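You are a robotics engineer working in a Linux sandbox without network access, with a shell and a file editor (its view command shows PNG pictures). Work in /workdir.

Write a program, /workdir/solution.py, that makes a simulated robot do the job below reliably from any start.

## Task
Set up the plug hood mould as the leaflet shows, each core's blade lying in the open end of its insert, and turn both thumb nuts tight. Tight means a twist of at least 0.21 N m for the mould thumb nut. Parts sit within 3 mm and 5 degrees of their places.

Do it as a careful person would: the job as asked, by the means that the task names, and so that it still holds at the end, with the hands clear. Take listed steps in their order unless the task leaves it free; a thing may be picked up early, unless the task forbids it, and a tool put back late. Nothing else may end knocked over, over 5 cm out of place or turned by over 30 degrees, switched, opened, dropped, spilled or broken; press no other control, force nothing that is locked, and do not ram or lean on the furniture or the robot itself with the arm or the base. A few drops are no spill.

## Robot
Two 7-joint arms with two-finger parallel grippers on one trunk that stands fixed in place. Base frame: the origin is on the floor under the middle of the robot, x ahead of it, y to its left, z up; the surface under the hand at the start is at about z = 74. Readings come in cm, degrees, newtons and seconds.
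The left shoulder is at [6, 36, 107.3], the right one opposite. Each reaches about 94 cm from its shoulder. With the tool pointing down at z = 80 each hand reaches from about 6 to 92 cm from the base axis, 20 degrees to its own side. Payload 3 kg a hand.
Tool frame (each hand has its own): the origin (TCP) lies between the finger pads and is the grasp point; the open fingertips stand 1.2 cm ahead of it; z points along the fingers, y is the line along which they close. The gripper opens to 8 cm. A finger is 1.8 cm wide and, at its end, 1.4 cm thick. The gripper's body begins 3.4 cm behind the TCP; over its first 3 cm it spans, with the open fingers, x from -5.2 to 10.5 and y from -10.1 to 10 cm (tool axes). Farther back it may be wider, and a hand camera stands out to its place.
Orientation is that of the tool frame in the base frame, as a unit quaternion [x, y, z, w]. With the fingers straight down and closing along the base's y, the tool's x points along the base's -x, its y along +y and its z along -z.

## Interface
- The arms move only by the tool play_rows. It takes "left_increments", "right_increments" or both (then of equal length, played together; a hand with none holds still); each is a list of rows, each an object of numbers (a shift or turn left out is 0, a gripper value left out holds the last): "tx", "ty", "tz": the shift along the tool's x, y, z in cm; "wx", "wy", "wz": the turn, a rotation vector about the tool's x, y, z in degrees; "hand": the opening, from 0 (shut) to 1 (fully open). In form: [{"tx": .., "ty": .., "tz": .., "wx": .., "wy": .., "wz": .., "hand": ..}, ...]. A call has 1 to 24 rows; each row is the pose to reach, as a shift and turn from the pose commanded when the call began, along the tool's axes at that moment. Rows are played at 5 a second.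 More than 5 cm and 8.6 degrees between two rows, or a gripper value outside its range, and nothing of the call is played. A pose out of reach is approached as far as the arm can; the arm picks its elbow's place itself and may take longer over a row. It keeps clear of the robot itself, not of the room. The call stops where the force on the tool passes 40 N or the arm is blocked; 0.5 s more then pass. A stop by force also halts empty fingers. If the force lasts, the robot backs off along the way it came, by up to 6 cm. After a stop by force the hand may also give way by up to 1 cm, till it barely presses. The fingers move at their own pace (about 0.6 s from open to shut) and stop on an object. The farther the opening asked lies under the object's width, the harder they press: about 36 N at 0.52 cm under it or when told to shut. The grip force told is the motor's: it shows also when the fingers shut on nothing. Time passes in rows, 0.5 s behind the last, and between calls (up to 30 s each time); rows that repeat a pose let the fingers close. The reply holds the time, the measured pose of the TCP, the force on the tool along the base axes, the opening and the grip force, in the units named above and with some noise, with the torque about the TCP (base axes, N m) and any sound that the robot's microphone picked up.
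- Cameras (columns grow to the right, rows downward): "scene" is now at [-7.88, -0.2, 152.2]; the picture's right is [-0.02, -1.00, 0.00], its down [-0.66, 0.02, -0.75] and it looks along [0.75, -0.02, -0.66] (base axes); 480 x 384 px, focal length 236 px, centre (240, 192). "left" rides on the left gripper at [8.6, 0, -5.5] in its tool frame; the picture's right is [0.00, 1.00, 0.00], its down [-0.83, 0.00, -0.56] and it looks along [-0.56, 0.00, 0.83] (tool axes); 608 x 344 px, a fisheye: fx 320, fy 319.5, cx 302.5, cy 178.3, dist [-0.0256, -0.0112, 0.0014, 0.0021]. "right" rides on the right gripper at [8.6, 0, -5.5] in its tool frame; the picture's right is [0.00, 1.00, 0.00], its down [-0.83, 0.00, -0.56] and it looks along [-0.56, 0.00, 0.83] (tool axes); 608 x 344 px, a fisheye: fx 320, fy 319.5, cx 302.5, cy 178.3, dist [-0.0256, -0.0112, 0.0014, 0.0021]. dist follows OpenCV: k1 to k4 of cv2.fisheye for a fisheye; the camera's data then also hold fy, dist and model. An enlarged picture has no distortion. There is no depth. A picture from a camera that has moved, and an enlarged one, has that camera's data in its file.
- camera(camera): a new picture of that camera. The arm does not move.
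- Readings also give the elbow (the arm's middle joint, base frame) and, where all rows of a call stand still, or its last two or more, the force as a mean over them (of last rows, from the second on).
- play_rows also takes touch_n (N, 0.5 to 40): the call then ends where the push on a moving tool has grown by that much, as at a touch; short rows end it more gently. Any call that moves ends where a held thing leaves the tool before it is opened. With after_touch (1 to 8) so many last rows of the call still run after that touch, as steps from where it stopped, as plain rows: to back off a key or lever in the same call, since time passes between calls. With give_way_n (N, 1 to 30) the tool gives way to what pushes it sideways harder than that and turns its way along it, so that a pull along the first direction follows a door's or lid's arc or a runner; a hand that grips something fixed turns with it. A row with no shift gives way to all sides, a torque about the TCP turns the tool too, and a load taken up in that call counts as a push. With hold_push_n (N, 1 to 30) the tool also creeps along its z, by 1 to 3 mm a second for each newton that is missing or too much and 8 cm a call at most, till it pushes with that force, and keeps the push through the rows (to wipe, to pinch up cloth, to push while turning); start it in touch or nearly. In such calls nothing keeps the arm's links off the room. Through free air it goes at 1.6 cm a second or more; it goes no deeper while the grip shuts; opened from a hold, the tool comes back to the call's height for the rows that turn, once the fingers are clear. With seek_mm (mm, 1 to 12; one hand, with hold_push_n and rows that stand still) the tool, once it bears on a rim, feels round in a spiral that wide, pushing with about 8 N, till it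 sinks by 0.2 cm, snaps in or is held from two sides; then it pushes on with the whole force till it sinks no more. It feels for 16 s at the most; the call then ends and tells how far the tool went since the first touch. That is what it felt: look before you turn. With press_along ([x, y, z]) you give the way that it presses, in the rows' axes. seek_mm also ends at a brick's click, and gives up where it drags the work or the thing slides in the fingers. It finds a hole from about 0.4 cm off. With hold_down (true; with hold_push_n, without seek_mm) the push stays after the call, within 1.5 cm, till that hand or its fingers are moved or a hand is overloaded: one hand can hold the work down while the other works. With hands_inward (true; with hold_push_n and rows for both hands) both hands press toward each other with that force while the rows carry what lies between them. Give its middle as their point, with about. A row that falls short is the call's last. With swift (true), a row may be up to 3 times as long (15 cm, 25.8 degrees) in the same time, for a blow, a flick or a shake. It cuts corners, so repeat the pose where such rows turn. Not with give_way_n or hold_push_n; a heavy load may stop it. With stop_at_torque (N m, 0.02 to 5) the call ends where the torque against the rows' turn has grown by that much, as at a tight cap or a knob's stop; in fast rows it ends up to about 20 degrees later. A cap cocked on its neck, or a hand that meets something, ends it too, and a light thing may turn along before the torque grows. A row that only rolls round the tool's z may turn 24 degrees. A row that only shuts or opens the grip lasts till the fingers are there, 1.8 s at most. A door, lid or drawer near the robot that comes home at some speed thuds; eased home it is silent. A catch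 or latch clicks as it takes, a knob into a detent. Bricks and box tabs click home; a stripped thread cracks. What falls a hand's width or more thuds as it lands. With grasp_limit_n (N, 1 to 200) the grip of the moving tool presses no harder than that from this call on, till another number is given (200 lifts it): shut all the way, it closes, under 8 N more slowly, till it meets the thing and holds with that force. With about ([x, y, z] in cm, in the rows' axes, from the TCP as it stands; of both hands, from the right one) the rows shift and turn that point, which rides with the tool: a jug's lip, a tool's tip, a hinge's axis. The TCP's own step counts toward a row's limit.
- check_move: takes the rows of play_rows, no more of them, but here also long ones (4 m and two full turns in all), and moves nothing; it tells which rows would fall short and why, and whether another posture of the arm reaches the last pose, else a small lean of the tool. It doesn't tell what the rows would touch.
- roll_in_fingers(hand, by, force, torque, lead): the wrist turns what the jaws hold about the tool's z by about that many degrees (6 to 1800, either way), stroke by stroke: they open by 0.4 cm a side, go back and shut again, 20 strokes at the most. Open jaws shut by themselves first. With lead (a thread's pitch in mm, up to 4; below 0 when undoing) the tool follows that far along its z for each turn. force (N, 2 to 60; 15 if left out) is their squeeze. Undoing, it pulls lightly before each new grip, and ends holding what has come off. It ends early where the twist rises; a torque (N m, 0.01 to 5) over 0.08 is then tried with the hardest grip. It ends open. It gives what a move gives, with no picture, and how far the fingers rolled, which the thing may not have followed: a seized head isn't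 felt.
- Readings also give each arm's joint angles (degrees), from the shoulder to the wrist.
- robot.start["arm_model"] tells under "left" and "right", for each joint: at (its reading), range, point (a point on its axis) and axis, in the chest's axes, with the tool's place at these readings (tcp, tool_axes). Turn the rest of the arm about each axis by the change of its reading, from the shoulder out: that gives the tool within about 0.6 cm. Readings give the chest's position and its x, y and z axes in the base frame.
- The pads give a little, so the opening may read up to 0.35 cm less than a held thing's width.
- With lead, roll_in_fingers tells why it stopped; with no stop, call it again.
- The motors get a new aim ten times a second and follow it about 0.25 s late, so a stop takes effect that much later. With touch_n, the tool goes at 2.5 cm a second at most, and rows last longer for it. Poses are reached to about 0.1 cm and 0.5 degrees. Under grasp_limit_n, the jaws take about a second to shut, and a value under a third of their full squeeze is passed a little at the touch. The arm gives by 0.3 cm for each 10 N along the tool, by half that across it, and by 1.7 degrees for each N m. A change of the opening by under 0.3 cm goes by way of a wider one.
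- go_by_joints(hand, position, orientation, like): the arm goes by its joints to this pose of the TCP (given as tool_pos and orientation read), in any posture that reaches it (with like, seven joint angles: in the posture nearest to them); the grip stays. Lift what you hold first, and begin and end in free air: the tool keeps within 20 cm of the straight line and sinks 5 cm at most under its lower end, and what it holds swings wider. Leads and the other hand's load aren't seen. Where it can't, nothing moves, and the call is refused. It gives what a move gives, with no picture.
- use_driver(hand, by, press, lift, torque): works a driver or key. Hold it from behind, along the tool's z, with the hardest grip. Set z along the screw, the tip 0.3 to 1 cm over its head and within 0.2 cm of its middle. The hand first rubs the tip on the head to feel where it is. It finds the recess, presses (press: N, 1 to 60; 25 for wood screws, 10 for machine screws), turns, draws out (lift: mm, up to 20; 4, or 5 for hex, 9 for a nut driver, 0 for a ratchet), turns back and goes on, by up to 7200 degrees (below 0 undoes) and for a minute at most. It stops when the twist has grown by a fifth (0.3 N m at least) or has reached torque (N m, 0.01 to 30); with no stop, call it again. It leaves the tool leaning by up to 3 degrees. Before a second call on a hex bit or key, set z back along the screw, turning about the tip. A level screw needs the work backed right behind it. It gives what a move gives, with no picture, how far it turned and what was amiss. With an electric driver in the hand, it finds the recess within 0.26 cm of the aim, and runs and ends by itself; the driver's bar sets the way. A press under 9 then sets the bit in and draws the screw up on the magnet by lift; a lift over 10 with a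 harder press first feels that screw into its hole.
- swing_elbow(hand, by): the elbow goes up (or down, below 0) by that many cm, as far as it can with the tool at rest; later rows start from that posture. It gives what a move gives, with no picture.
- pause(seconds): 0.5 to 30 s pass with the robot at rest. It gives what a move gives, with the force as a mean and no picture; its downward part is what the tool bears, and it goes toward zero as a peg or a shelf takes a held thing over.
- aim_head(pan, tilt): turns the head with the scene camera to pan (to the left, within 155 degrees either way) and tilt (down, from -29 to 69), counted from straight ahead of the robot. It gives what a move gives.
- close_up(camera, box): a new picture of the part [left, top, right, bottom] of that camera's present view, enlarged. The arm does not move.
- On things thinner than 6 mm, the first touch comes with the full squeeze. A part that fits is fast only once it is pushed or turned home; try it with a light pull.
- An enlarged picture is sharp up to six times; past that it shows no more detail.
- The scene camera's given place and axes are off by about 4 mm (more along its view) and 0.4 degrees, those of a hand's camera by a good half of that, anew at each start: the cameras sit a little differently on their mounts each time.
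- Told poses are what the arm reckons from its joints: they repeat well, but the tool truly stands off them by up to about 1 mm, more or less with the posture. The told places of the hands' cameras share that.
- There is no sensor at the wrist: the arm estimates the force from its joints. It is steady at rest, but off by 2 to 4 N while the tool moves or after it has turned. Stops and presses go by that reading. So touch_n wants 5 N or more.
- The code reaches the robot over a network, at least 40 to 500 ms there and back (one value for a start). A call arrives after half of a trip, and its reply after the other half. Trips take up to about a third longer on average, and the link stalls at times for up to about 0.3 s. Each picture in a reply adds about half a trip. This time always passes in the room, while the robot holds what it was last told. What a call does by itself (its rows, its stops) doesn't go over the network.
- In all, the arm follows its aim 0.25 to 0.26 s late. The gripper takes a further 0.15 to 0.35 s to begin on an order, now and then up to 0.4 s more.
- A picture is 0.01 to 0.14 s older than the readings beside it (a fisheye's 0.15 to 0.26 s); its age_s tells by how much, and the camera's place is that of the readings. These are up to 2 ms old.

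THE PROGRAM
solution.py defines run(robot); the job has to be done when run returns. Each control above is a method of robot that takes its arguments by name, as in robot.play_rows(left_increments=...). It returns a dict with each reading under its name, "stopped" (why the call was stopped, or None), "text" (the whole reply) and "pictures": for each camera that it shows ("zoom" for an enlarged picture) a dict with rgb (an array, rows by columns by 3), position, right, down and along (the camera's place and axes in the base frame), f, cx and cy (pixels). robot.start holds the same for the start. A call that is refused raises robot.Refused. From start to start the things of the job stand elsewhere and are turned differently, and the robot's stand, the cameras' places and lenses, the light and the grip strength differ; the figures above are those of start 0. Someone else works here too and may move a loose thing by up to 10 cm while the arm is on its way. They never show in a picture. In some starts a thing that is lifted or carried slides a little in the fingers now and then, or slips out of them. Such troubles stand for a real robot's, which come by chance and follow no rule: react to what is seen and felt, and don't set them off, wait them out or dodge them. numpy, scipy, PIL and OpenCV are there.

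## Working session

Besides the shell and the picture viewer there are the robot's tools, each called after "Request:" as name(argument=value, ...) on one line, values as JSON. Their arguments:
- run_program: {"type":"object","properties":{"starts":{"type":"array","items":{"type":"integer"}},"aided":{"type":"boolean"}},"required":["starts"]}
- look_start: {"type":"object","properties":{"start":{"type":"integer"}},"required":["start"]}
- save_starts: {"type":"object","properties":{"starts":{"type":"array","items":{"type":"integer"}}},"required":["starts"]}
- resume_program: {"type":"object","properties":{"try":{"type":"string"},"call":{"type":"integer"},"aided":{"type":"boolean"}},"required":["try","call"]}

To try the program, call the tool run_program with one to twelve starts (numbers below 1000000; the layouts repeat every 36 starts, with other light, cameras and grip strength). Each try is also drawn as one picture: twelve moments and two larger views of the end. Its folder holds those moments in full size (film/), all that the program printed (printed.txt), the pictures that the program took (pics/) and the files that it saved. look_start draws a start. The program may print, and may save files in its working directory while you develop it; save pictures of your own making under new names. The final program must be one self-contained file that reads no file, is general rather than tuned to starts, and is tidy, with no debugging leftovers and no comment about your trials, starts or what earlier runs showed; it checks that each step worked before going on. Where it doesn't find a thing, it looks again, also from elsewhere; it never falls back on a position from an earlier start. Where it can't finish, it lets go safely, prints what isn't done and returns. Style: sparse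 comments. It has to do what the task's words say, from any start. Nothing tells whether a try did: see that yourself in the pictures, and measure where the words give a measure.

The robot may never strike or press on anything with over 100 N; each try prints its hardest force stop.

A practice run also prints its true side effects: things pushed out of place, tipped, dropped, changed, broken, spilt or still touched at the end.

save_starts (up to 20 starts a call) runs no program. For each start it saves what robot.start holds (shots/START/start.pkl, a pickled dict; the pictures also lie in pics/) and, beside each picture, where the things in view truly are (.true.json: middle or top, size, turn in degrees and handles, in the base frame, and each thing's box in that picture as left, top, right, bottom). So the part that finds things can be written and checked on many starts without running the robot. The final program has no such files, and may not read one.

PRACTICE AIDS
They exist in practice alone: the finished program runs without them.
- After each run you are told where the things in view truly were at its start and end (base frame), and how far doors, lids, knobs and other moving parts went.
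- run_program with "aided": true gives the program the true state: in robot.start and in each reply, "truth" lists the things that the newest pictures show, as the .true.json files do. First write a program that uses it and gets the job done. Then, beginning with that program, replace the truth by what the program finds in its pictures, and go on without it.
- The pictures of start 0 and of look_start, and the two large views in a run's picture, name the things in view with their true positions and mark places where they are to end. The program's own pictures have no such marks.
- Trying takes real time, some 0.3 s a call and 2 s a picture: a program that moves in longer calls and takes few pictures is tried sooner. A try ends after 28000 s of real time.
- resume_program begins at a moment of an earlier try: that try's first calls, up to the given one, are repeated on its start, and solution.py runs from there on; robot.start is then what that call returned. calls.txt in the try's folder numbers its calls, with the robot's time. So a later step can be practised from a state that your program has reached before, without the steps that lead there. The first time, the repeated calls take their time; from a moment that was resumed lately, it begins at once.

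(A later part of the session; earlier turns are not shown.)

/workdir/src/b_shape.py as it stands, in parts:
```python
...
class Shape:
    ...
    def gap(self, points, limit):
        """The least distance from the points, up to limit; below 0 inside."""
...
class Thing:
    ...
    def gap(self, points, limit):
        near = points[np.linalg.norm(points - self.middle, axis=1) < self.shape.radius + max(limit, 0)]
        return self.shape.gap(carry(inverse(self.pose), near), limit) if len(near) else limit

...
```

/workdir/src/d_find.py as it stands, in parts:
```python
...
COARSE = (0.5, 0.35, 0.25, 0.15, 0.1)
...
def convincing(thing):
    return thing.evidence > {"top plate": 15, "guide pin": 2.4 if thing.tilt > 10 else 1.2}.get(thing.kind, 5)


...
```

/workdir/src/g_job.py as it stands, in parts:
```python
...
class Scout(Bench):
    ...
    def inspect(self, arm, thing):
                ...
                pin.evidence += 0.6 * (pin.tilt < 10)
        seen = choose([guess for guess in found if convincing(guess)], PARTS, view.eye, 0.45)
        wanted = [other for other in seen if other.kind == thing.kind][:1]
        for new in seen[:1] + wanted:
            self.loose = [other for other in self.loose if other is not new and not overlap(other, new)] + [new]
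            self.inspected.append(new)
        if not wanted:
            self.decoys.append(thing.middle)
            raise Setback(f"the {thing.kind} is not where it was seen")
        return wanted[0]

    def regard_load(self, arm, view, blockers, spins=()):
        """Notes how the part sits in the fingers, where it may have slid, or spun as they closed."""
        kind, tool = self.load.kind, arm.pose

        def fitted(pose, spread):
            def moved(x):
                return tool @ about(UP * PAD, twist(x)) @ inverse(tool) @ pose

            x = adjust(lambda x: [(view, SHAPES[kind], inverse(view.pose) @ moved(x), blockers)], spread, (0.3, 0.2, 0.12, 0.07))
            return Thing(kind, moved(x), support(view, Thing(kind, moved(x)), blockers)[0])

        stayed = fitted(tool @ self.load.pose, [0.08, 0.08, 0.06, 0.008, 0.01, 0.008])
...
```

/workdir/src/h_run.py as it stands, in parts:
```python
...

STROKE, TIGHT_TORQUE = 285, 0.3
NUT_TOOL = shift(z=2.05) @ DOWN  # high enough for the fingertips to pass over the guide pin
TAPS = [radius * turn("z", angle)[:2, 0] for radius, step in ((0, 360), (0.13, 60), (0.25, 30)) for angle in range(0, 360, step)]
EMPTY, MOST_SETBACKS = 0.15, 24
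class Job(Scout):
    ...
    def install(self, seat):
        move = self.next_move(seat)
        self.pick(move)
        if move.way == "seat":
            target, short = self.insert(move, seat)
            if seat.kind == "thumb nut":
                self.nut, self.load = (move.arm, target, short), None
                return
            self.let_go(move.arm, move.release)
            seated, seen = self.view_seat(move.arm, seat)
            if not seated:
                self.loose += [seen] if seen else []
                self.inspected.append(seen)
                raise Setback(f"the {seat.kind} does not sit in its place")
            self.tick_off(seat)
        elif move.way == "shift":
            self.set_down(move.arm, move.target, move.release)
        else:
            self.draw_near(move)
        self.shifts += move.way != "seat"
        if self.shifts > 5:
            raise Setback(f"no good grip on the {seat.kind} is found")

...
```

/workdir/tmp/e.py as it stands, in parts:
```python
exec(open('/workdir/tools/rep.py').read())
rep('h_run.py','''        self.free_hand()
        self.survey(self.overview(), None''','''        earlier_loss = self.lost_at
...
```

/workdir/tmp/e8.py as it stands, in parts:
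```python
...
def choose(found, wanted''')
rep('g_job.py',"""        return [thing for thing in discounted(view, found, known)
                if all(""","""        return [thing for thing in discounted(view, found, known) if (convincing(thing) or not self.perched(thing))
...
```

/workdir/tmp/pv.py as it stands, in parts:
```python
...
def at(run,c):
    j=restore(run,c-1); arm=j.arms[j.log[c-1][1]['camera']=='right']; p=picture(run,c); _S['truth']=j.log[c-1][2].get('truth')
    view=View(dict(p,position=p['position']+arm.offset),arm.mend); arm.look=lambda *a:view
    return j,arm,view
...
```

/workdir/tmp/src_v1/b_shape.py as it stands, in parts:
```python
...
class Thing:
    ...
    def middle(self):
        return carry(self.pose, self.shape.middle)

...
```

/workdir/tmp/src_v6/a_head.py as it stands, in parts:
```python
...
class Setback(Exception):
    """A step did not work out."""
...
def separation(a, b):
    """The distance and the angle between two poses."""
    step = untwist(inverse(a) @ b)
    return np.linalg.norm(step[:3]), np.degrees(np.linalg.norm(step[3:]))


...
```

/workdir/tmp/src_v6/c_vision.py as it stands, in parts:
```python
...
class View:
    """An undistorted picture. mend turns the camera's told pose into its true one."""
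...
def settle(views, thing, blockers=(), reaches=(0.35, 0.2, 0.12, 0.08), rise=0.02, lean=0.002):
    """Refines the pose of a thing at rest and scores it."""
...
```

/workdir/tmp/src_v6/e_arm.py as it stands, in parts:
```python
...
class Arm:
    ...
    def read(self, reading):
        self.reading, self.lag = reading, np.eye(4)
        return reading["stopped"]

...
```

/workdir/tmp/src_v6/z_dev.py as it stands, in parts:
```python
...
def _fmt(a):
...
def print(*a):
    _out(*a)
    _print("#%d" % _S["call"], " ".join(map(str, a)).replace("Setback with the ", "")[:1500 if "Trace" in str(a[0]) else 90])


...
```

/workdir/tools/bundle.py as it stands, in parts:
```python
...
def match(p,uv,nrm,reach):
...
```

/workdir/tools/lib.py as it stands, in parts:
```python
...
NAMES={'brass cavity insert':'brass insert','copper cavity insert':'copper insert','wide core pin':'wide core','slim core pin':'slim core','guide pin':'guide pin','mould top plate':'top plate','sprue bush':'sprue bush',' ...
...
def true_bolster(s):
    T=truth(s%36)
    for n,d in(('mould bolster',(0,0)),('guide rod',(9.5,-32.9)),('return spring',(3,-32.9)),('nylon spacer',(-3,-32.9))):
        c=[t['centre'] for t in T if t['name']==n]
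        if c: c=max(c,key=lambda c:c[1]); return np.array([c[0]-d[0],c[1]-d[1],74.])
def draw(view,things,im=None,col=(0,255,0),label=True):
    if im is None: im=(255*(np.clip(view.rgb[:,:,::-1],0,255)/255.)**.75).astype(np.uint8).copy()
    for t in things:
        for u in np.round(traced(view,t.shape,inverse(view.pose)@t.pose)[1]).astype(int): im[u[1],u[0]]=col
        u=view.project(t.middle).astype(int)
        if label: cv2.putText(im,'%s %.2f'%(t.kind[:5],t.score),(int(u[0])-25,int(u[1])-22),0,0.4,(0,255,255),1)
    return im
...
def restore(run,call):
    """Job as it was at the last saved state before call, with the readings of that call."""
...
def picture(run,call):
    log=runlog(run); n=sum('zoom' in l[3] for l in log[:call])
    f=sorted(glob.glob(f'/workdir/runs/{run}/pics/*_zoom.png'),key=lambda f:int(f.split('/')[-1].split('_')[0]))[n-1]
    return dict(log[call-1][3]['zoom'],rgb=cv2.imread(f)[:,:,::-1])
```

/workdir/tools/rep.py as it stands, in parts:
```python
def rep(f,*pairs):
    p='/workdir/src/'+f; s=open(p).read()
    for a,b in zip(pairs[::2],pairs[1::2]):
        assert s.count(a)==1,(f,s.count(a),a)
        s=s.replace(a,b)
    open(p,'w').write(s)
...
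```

```bash
cd /workdir && cat > tmp/t1.py <<'E'
__name__='x'
exec(open('tmp/pv.py').read())
ims=[]
for run,c in (('025_start210',336),('025_start210',353),('025_start210',387),('025_start208',236)):
    j,arm,view=at(run,c)
    if c==336: print(_fmt(j.fixtures[3:]))
    im=draw(view,j.fixtures+j.loose,label=False) if c>300 else draw(view,[])
    ims.append(cv2.resize(im,(480,int(480*im.shape[0]/im.shape[1]))))
h=max(i.shape[0] for i in ims)
cv2.imwrite('tmp/m.png',np.hstack([np.pad(i,((0,h-i.shape[0]),(0,0),(0,0))) for i in ims]))
E
OMP_NUM_THREADS=1 python3 tmp/t1.py; grep -E "^ *\.(42[0-9]|43[0-2]) " runs/025_start210/trace.txt | cut -c1-200; sed -n 1,50p src/e_arm.py
```

```text
[pin block[77.78 18.97 74.91] h1 t0 s0.00 e0.0; bush block[ 77.6  -20.4   74.81] h0 t0 s0.00 e0.0]
   .420 play l n1  t947 [64.35, 9.9, 81.07] F [-1.3, 1.5, -1.3] w 2.9 29.5 q [35, 38, -11, 106, 11, 37, 66] 
   .421 play l n16  t951 [64.17, 9.93, 81.03] F [-5.6, 1.7, -2.4] w 2.9 29.7 q [-13, 47, 41, 104, -42, 45, -187] 
   .422 play l n13  t955 [64.34, 9.79, 80.99] F [-0.8, -0.7, -1.2] w 4.0 0.1 q [34, 38, -11, 106, 10, 37, 66] 
   .423 play l n2  t956 [64.37, 9.89, 80.96] F [-0.2, 0.3, -1.7] w 4.0 0.2 q [34, 38, -10, 106, 11, 37, 66] 
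   .424 play l n1  t958 [64.36, 9.91, 80.97] F [-1.2, 0.3, -1.6] w 2.93 29.8 q [34, 38, -10, 106, 11, 37, 66] 
   .425 play l n16  t962 [64.18, 9.94, 80.92] F [-4.1, 1.8, -2.9] w 2.93 29.8 q [-14, 47, 41, 104, -42, 46, -187] 
   .426 play l n13  t966 [64.36, 9.96, 80.98] F [-1.0, 0.4, -1.5] w 4.02 0.0 q [34, 37, -10, 107, 11, 37, 66] 
   .427 play l n2  t967 [64.35, 9.92, 80.95] F [-0.1, -0.7, -2.1] w 4.02 0.1 q [34, 38, -11, 106, 10, 37, 66] 
   .428 play l n1  t968 [64.37, 9.91, 80.95] F [0.8, -0.8, -2.0] w 2.88 29.9 q [34, 38, -11, 106, 10, 37, 66] 
   .429 play l n16  t972 [64.26, 9.79, 80.93] F [-0.6, -0.1, -0.5] w 2.93 29.6 q [-2, 41, 28, 105, -28, 41, -110] stopped in row 13 (left hand): the force on the tool passed its limit at 40 N (the rea
   .430 play l n3  t973 [64.26, 9.8, 80.93] F [3.0, -1.8, -2.7] w 2.93 30.4 q [-2, 41, 28, 105, -28, 41, -110] 
   .431 play l n1  t974 [64.27, 9.79, 80.93] F [1.5, -0.1, -2.6] w 3.92 0.1 q [-2, 41, 28, 105, -28, 41, -110] 
   .432 play l n7 {'touch_n': 20} t977 [64.22, 9.76, 84.43] F [0.3, -1.2, -1.1] w 3.92 0.1 q [-4, 38, 30, 106, -26, 44, -111] 
# ---------------------------------------------------------------- arms

def hull_points(boxes, spacing):
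    clouds = []
    for box in np.reshape(boxes, (-1, 3, 2)):
        points = grid(*[np.linspace(a, b, int(np.ceil((b - a) / spacing)) + 1) for a, b in box])
        clouds.append(points[(np.isclose(points, box[:, 0]) | np.isclose(points, box[:, 1])).any(1)])
    return np.vstack(clouds)


DOWN = turn("y", 180)
FINGER = hull_points([-0.9, 0.9, 0, 1, -3.4, 1.2], 0.35)
FINGER[:, 1] *= np.interp(FINGER[:, 2], [-2.3, -0.55, 1.2], [2.6, 1.5, 1.42])
HAND = np.vstack([hull_points([[-2, 2, -10.1, 10.1, -10.7, -3.4], [-5.2, -2, -1.6, 1.6, -8, -4.2], [2, 8, -1.2, 1.2, -10, -7.2],
                               [-3.3, 3.3, 4, 9.3, -14, -10.5], [0, 0, -10.3, -4.5, -12.3, -11.4]], 0.9),
                  carry(shift(9.2, 0, -6.6) @ turn("y", -34), hull_points([-1.42, 1.42] * 3, 0.75)),
                  *[carry(turn("z", angle), grid([4.6], [0], range(-27, -10))) for angle in range(0, 360, 12)]])
LINK_RADIUS = 5.9
ROW_KEYS = ("tx", "ty", "tz", "wx", "wy", "wz")
SHAPES["palm"] = Shape().box(-2.1, 2.1, -10.1, 10.1, -10, -3.3, edges=False)
SHAPES["finger"] = Shape().solid(FINGER[FINGER[:, 2] > -0.6]).solid(FINGER[FINGER[:, 2] < -0.4])


def fingers(opening):
    one = FINGER + (0, opening / 2, 0)
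    return np.vstack([one, one * (1, -1, 1)])


def between(start, end, stride, degrees=8.0, roll=None):
    """Evenly spaced poses up to end. roll says roughly how far the tool turns about its z on the way."""
    step = inverse(start) @ end
    lean = swing(UP, step[:3, 2])
    spin = heading(twist(np.r_[0, 0, 0, -lean]) @ step)
    if roll is not None:
        spin = roll + wrap(spin - roll)
    angle = abs(spin) + np.degrees(np.linalg.norm(lean))
    count = int(np.ceil(max(np.linalg.norm(step[:3, 3]) / stride, angle / degrees, 1e-6)))
    return [start @ twist(np.r_[step[:3, 3], lean] * t) @ turn("z", spin * t) for t in np.arange(1, count + 1) / count]


class Arm:
    def __init__(self, robot, side):
        self.robot, self.side, self.sign = robot, side, 1 if side == "left" else -1
        self.reading, self.mend, self.offset = robot.start, np.eye(4), np.zeros(3)
        self.lag = np.eye(4)  # from the measured pose to the commanded one, from which rows count
        self.mount = inverse(self.pose) @ told_pose(robot.start["pictures"][side])
        self.lens = robot.start["pictures"][side]
        model, chest = robot.start["arm_model"][side], shift(*robot.start["chest position"])
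        chest[:3, :3] = np.transpose(robot.start["chest axes"])
        self.pivots, self.axes = carry(chest, model["point"]), unit(np.array(model["axis"]) @ chest[:3, :3].T)
```

View /workdir/tmp/m.png

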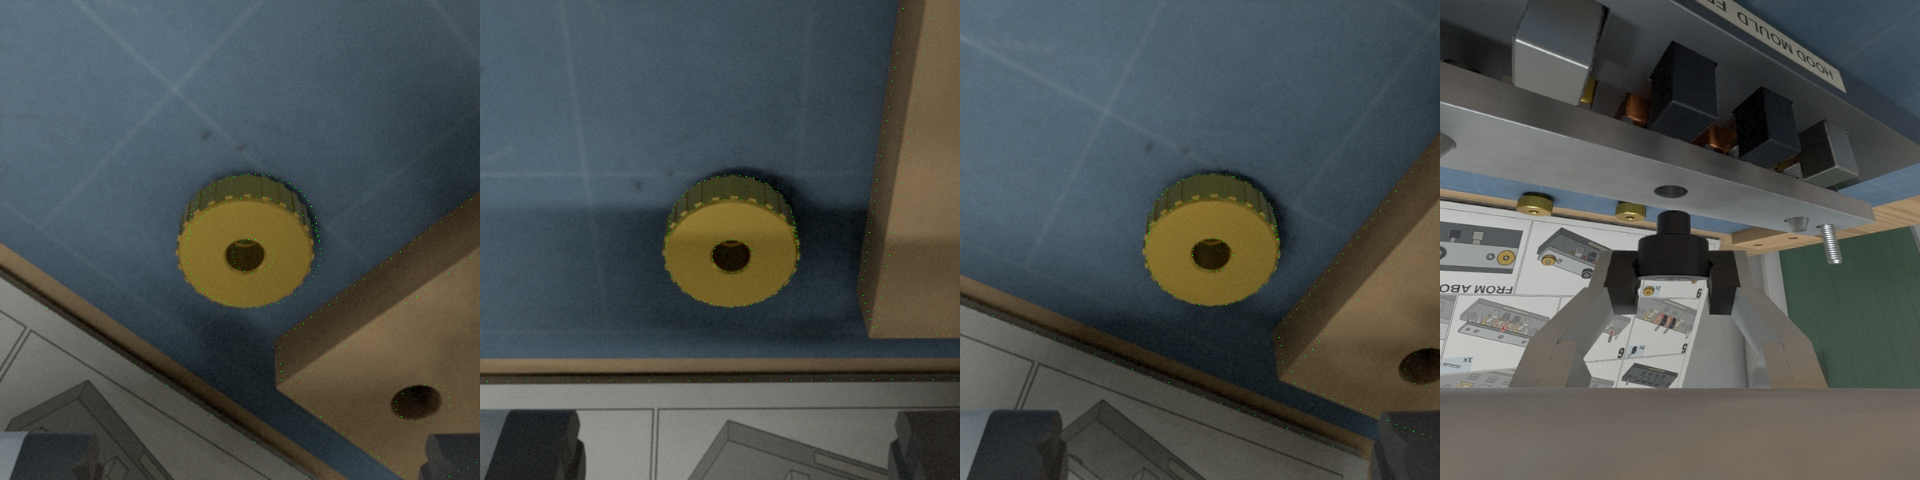

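```bash
cd /workdir && python3 - <<'E'
import re,glob,collections,numpy as np
nut=[];cnt=collections.defaultdict(collections.Counter)
for f in sorted(glob.glob('runs/019_start*/trace.txt')+glob.glob('runs/02[0-9]_start*/trace.txt')):
    kind=None; n=0
    for l in open(f):
        m=re.match(r'#\d+ ===== (.*?)@',l)
        if m: kind=m[1]; n=0
        if 'does not go in' in l and l.startswith('Setback'): cnt[kind]['fail']+=1
        if re.match(r'#\d+ short',l):
            s=float(re.findall(r'\[([^\]]*)\]',l)[0].split()[2]); n+=1
            if s<{'top plate':.3,'thumb nut':1.6}.get(kind,.4):
                cnt[kind][n]+=1
                if kind=='thumb nut': nut.append(s)
for k in cnt: print(k,dict(cnt[k]))
print(np.percentile(nut,[0,2,10,50,90,98,100]))
E
python3 - <<'E'
import re,glob,collections,numpy as np
# accepted slides: how they compare with the truth
for f in sorted(glob.glob('/workdir/runs/019_start*/trace.txt')+glob.glob('/workdir/runs/02[0-9]_start*/trace.txt')):
    for l in open(f):
        m=re.match(r'#(\d+) load \[(.*?)\] (\S+) slid(!?) \[(.*?)\] (\S+) ([a-z ]+)\[.*?\{(WRONG )?(\S+) (\S+) (\S+) h',l)
        if not m: continue
        e=np.hypot(float(m[9]),float(m[10]))
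        if e>.27: print(f[14:-10].replace('_start',':'),m[1],m[7],m[3],'slid'+m[4],' '.join(m[5].split()),m[6],'err',m[9],m[10],m[11])
E
```

```text
brass insert {1: 157, 2: 9, 8: 1, 15: 1}
copper insert {1: 156, 2: 6, 8: 2, 3: 2, 'fail': 1, 5: 1, 7: 1}
wide core {1: 162, 4: 2, 2: 3}
slim core {1: 162, 2: 2, 17: 1, 4: 1}
guide pin {1: 153, 2: 7, 6: 1, 5: 1, 19: 1, 3: 1}
top plate {1: 74, 2: 5, 8: 1, 3: 1}
sprue bush {1: 81, 'fail': 1}
thumb nut {1: 158, 7: 2, 2: 1, 3: 1}
[0.59   0.6622 0.71   0.76   0.799  0.8178 0.85  ]
023:186 172 slim core 0.563 slid! 0.38 -0.03 0.36 0.11 -1.07 -0.17 0.725 err 0.51 0.05 0.39
023:186 178 slim core 0.775 slid -0.24 0.02 0.18 -0.3 -0.86 -0.23 0.795 err 0.49 -0.03 0.30
023:186 184 slim core 0.799 slid -0.09 -0. 0.12 -0.26 -0.94 -0.15 0.805 err 0.42 -0.04 0.28
023:186 214 slim core 0.809 slid -0.13 -0.03 0.09 0.14 -1.76 0.25 0.823 err 0.32 0.07 0.27
025:205 63 brass insert 0.581 slid! -0.3 -0.02 0.24 0. -2.39 0.08 0.721 err 0.01 -0.30 -0.22
025:208 236 sprue bush 0.533 slid! -0.49 -0.01 0.38 0.03 3.95 -0.01 0.739 err 0.47 0.27 -0.16
025:208 238 sprue bush 0.739 slid 0.09 0.02 -0.05 -0.03 0.16 0.01 0.748 err 0.51 0.31 -0.09
025:208 244 sprue bush 0.738 slid 0.52 0.01 -0.44 -0.02 -3.69 0.02 0.743 err 0.48 0.35 -0.09
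025:208 274 sprue bush 0.729 slid 0.47 -0.01 -0.49 0.01 -3.76 -0.01 0.789 err 0.47 0.29 -0.13
```

```bash
cd /workdir && python3 - <<'E'
exec(open('tools/rep.py').read())
rep('g_job.py',
"""            raise Setback(f"the {thing.kind} is not where it was seen")
        return wanted[0]
""",
"""            raise Setback(f"the {thing.kind} is not where it was seen")
        self.refine_neighbours(view, wanted[0], blockers)
        return wanted[0]

    def refine_neighbours(self, view, thing, blockers):
        \"\"\"Places what stands beside the thing more exactly than the head's camera could.\"\"\"
        def refined(other):
            if other in self.inspected or other.kind in ("rack", "leaflet") or other.gap(thing.middle[None], 6) >= 6:
                return other
            seen = settle([view], other, [one for one in blockers + self.loose if one is not other], COARSE[1:], 0.05)
            return seen if seen.score > 0.55 and convincing(seen) and np.less(separation(seen.pose, other.pose), (0.6, 5)).all() else other

        self.fixtures, self.loose = [refined(other) for other in self.fixtures], [refined(other) for other in self.loose]
""")
rep('h_run.py',
"self.nut, self.load = (move.arm, target, short), None","self.nut, self.load = (move.arm, target, min(short, THREAD_RUN)), None",
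"STROKE, TIGHT_TORQUE = 285, 0.3\n","STROKE, TIGHT_TORQUE = 285, 0.3\nTHREAD_RUN = 0.75  # a nut slides down its stud to this height above the plate, where the thread takes\n")
E
cat > tmp/nb.py <<'E'
exec(open('tools/lib.py').read())
import re
out=[]
for run in [r[5:] for p in sys.argv[2].split(',') for r in sorted(glob.glob('runs/%s*'%p))][int(sys.argv[1])::2]:
    s=int(run.split('start')[1]); B=true_bolster(s)
    for l in open(f'runs/{run}/trace.txt'):
        m=re.match(r'#(\d+) inspect (\w+) ([a-z ]+)\[(.*?)\] h(\S+) t(\S+) ',l)
        if not m: continue
        c=int(m[1]); kind=m[3]
        j=restore(run,c-1); arm=j.arms[m[2]=='right']; T=j.log[c-1][2].get('truth') or []
        mid=np.array(m[4].split(),float); thing=min(j.loose,key=lambda t:np.linalg.norm(t.middle-mid)+9*(t.kind!=kind))
        if np.linalg.norm(thing.middle-mid)>.6: continue
        j.inspected=[thing]; old=j.fixtures+j.loose
        if not any(o is not thing and o.kind not in('rack','leaflet') and o.gap(thing.middle[None],6)<6 for o in old): continue
        p=picture(run,c); view=View(dict(p,position=p['position']+arm.offset),arm.mend)
        j.refine_neighbours(view,thing,j.standing+arm.jaws)
        for a,b in zip(old,j.fixtures+j.loose):
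            if a is thing or a.kind in('rack','leaflet') or a.gap(thing.middle[None],6)>=6: continue
            C=[np.array(t['centre']) for t in T if NAMES.get(t['name'])==a.kind]
            if a.kind=='pin block' and s%36 not in(25,29,31): C=[B+(15,19.7,0)]
            if a.kind=='bush block': C=[B+(14.5,-19.7,0)]
            if not C: continue
            e=[min(np.linalg.norm((t.middle-q)[:2]) for q in C) for t in(a,b)]
            out.append((run,c,a.kind,a is not b,*e))
pickle.dump(out,open('tmp/nb%s.pkl'%sys.argv[1],'wb'))
E
export OMP_NUM_THREADS=1; (python3 tmp/nb.py 0 023,024,025 & python3 tmp/nb.py 1 023,024,025; wait); python3 - <<'E'
import pickle,numpy as np
O=sum((pickle.load(open('/workdir/tmp/nb%d.pkl'%i,'rb')) for i in(0,1)),[])
for k in sorted({o[2] for o in O}):
    A=np.array([o[3:] for o in O if o[2]==k and o[4]<1],float); R=A[A[:,0]>0]
    print(k,len(A),len(R),*( [np.percentile(R[:,i],[50,90,100]).round(2) for i in(1,2)] if len(R) else []))
print([(o[0][9:],o[1],o[2],round(o[4],2),round(o[5],2)) for o in O if o[5]>o[4]+.1 and o[5]>.25])
E
```

```text
brass insert 5 5 [0.16 0.2  0.2 ] [0.06 0.1  0.12]
bush block 41 29 [0.16 0.22 0.26] [0.08 0.15 0.18]
copper insert 37 26 [0.09 0.17 0.33] [0.09 0.14 0.2 ]
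guide pin 26 26 [0.08 0.16 0.22] [0.09 0.14 0.17]
pin block 47 41 [0.11 0.3  0.35] [0.1  0.15 0.24]
slim core 11 10 [0.06 0.1  0.12] [0.07 0.13 0.15]
sprue bush 6 5 [0.13 0.19 0.22] [0.06 0.17 0.22]
thumb nut 23 17 [0.14 0.28 0.34] [0.1  0.14 0.17]
top plate 34 16 [0.1  0.17 0.21] [0.1  0.18 0.22]
wide core 6 6 [0.07 0.08 0.08] [0.05 0.09 0.11]
[]
```

```bash
cd /workdir; for r in 024_start193 024_start194 024_start198 025_start202 025_start205 025_start210; do echo $r; grep -B7 -E "^Setback.*not in the fingers" runs/$r/trace.txt | grep -v -E "^--|!!|^Setback" | sed -E 's/ q \[[^]]*\]//; s/^#([0-9]+) plan .*Move/#\1/; s/\{.touch_n.: 8\}//' | cut -c1-135 | grep -E "^#|n1 |stopped|w 0\.|w -"; done
```

```text
024_start193
#124 inspect right wide core[ 88.21 -37.02  75.56] h150 t0 s0.53 e7.7 {-0.09 -0.02 -0.04 h1 T0} -> wide core[ 88.35 -37.16  75.54] h150
#124(right c6.54 w3.0 hc3.0 open5.2/5.2 pick y6 l7 end y6 l7 DRAG sl0 at[4.1 0.  2. ]) (3.4s) 
   .129 play r n1  t263 [86.38, -35.92, 76.3] F [-0.6, -1.2, -0.3] w 0.0 18.7 
024_start194
#50 inspect right brass insert[57.71  8.66 75.06] h10 t0 s0.56 e10.0 {-0.19 -0.04 0.06 h-1 T0} -> brass insert[57.84  8.71 75.03] h10 t
#50(right c1.79 w4.0 hc0.6 open6.2/5.2 pick y100 l0 end y91 l0 SEAT sl0 at[0.  0.  2.1]) (0.3s) 
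   .55 play r n1  t117 [57.87, 8.78, 76.38] F [0.8, 0.4, -1.3] w 0.0 18.4 
024_start198
#285(right c0.11 w3.0 hc0.0 open5.2/4.2 pick y15 l0 end y45 l0 SEAT sl0 at[0.  0.  1.4]) (0.1s) 
   .290 play r n1  t624 [53.1, 0.93, 75.84] F [0.0, -0.3, -0.2] w 2.87 33.1 
   .291 play r n4  t625 [53.08, 0.9, 78.83] F [0.0, -0.7, 0.0] w 0.0 24.6 
025_start202
#109 inspect left copper insert[54.68  3.86 74.99] h-38 t0 s0.67 e12.9 {0.08 0.06 -0.01 h1 T0} -> copper insert[54.59  3.9  74.98] h-39
#109(left c2.32 w4.0 hc0.7 open4.8/5.2 pick y-129 l7 end y-90 l7 SEAT sl0 at[0.  0.  2.2]) (0.3s) 
   .114 play l n1  t262 [54.64, 3.88, 76.46] F [0.6, -0.3, -0.3] w 0.0 17.5 
025_start205
#445(right c0.11 w3.0 hc0.0 open5.2/4.2 pick y-0 l0 end y-45 l0 SEAT sl0 at[0.  0.  1.4]) (0.1s) 
   .450 play r n1  t891 [45.05, -4.93, 75.73] F [-0.8, 0.1, -0.4] w 2.91 31.5 
   .451 play r n4  t893 [45.01, -4.92, 78.71] F [0.2, 0.1, -2.1] w 0.0 24.8 
025_start210
#78(left c2.71 w2.4 hc0.2 open4.6/3.6 pick y4 l0 end y0 l0 SHIFT sl0 at[0.  0.  1.6]) (1.4s) 
   .83 play l n1  t182 [53.29, 10.08, 75.87] F [0.0, -0.4, 0.1] w 2.38 30.1 
   .84 play l n4  t184 [53.29, 10.11, 78.84] F [-0.4, 0.0, -0.6] w 0.0 21.4 
#247(left c1.45 w2.8 hc0.1 open5.0/4.0 pick y-15 l7 end y-15 l8 SEAT sl0 at[0.  0.  2.4]) (0.4s) 
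   .252 play l n1  t554 [80.88, 2.69, 76.61] F [-0.1, 0.4, -1.2] w 2.67 30.5 
   .253 play l n4  t555 [80.87, 2.69, 79.59] F [-0.9, 0.5, -0.7] w 0.0 11.1 
```

```bash
cd /workdir && tools/build.sh dev && cp -r src tmp/src_v7
```

```text
2018 lines
```

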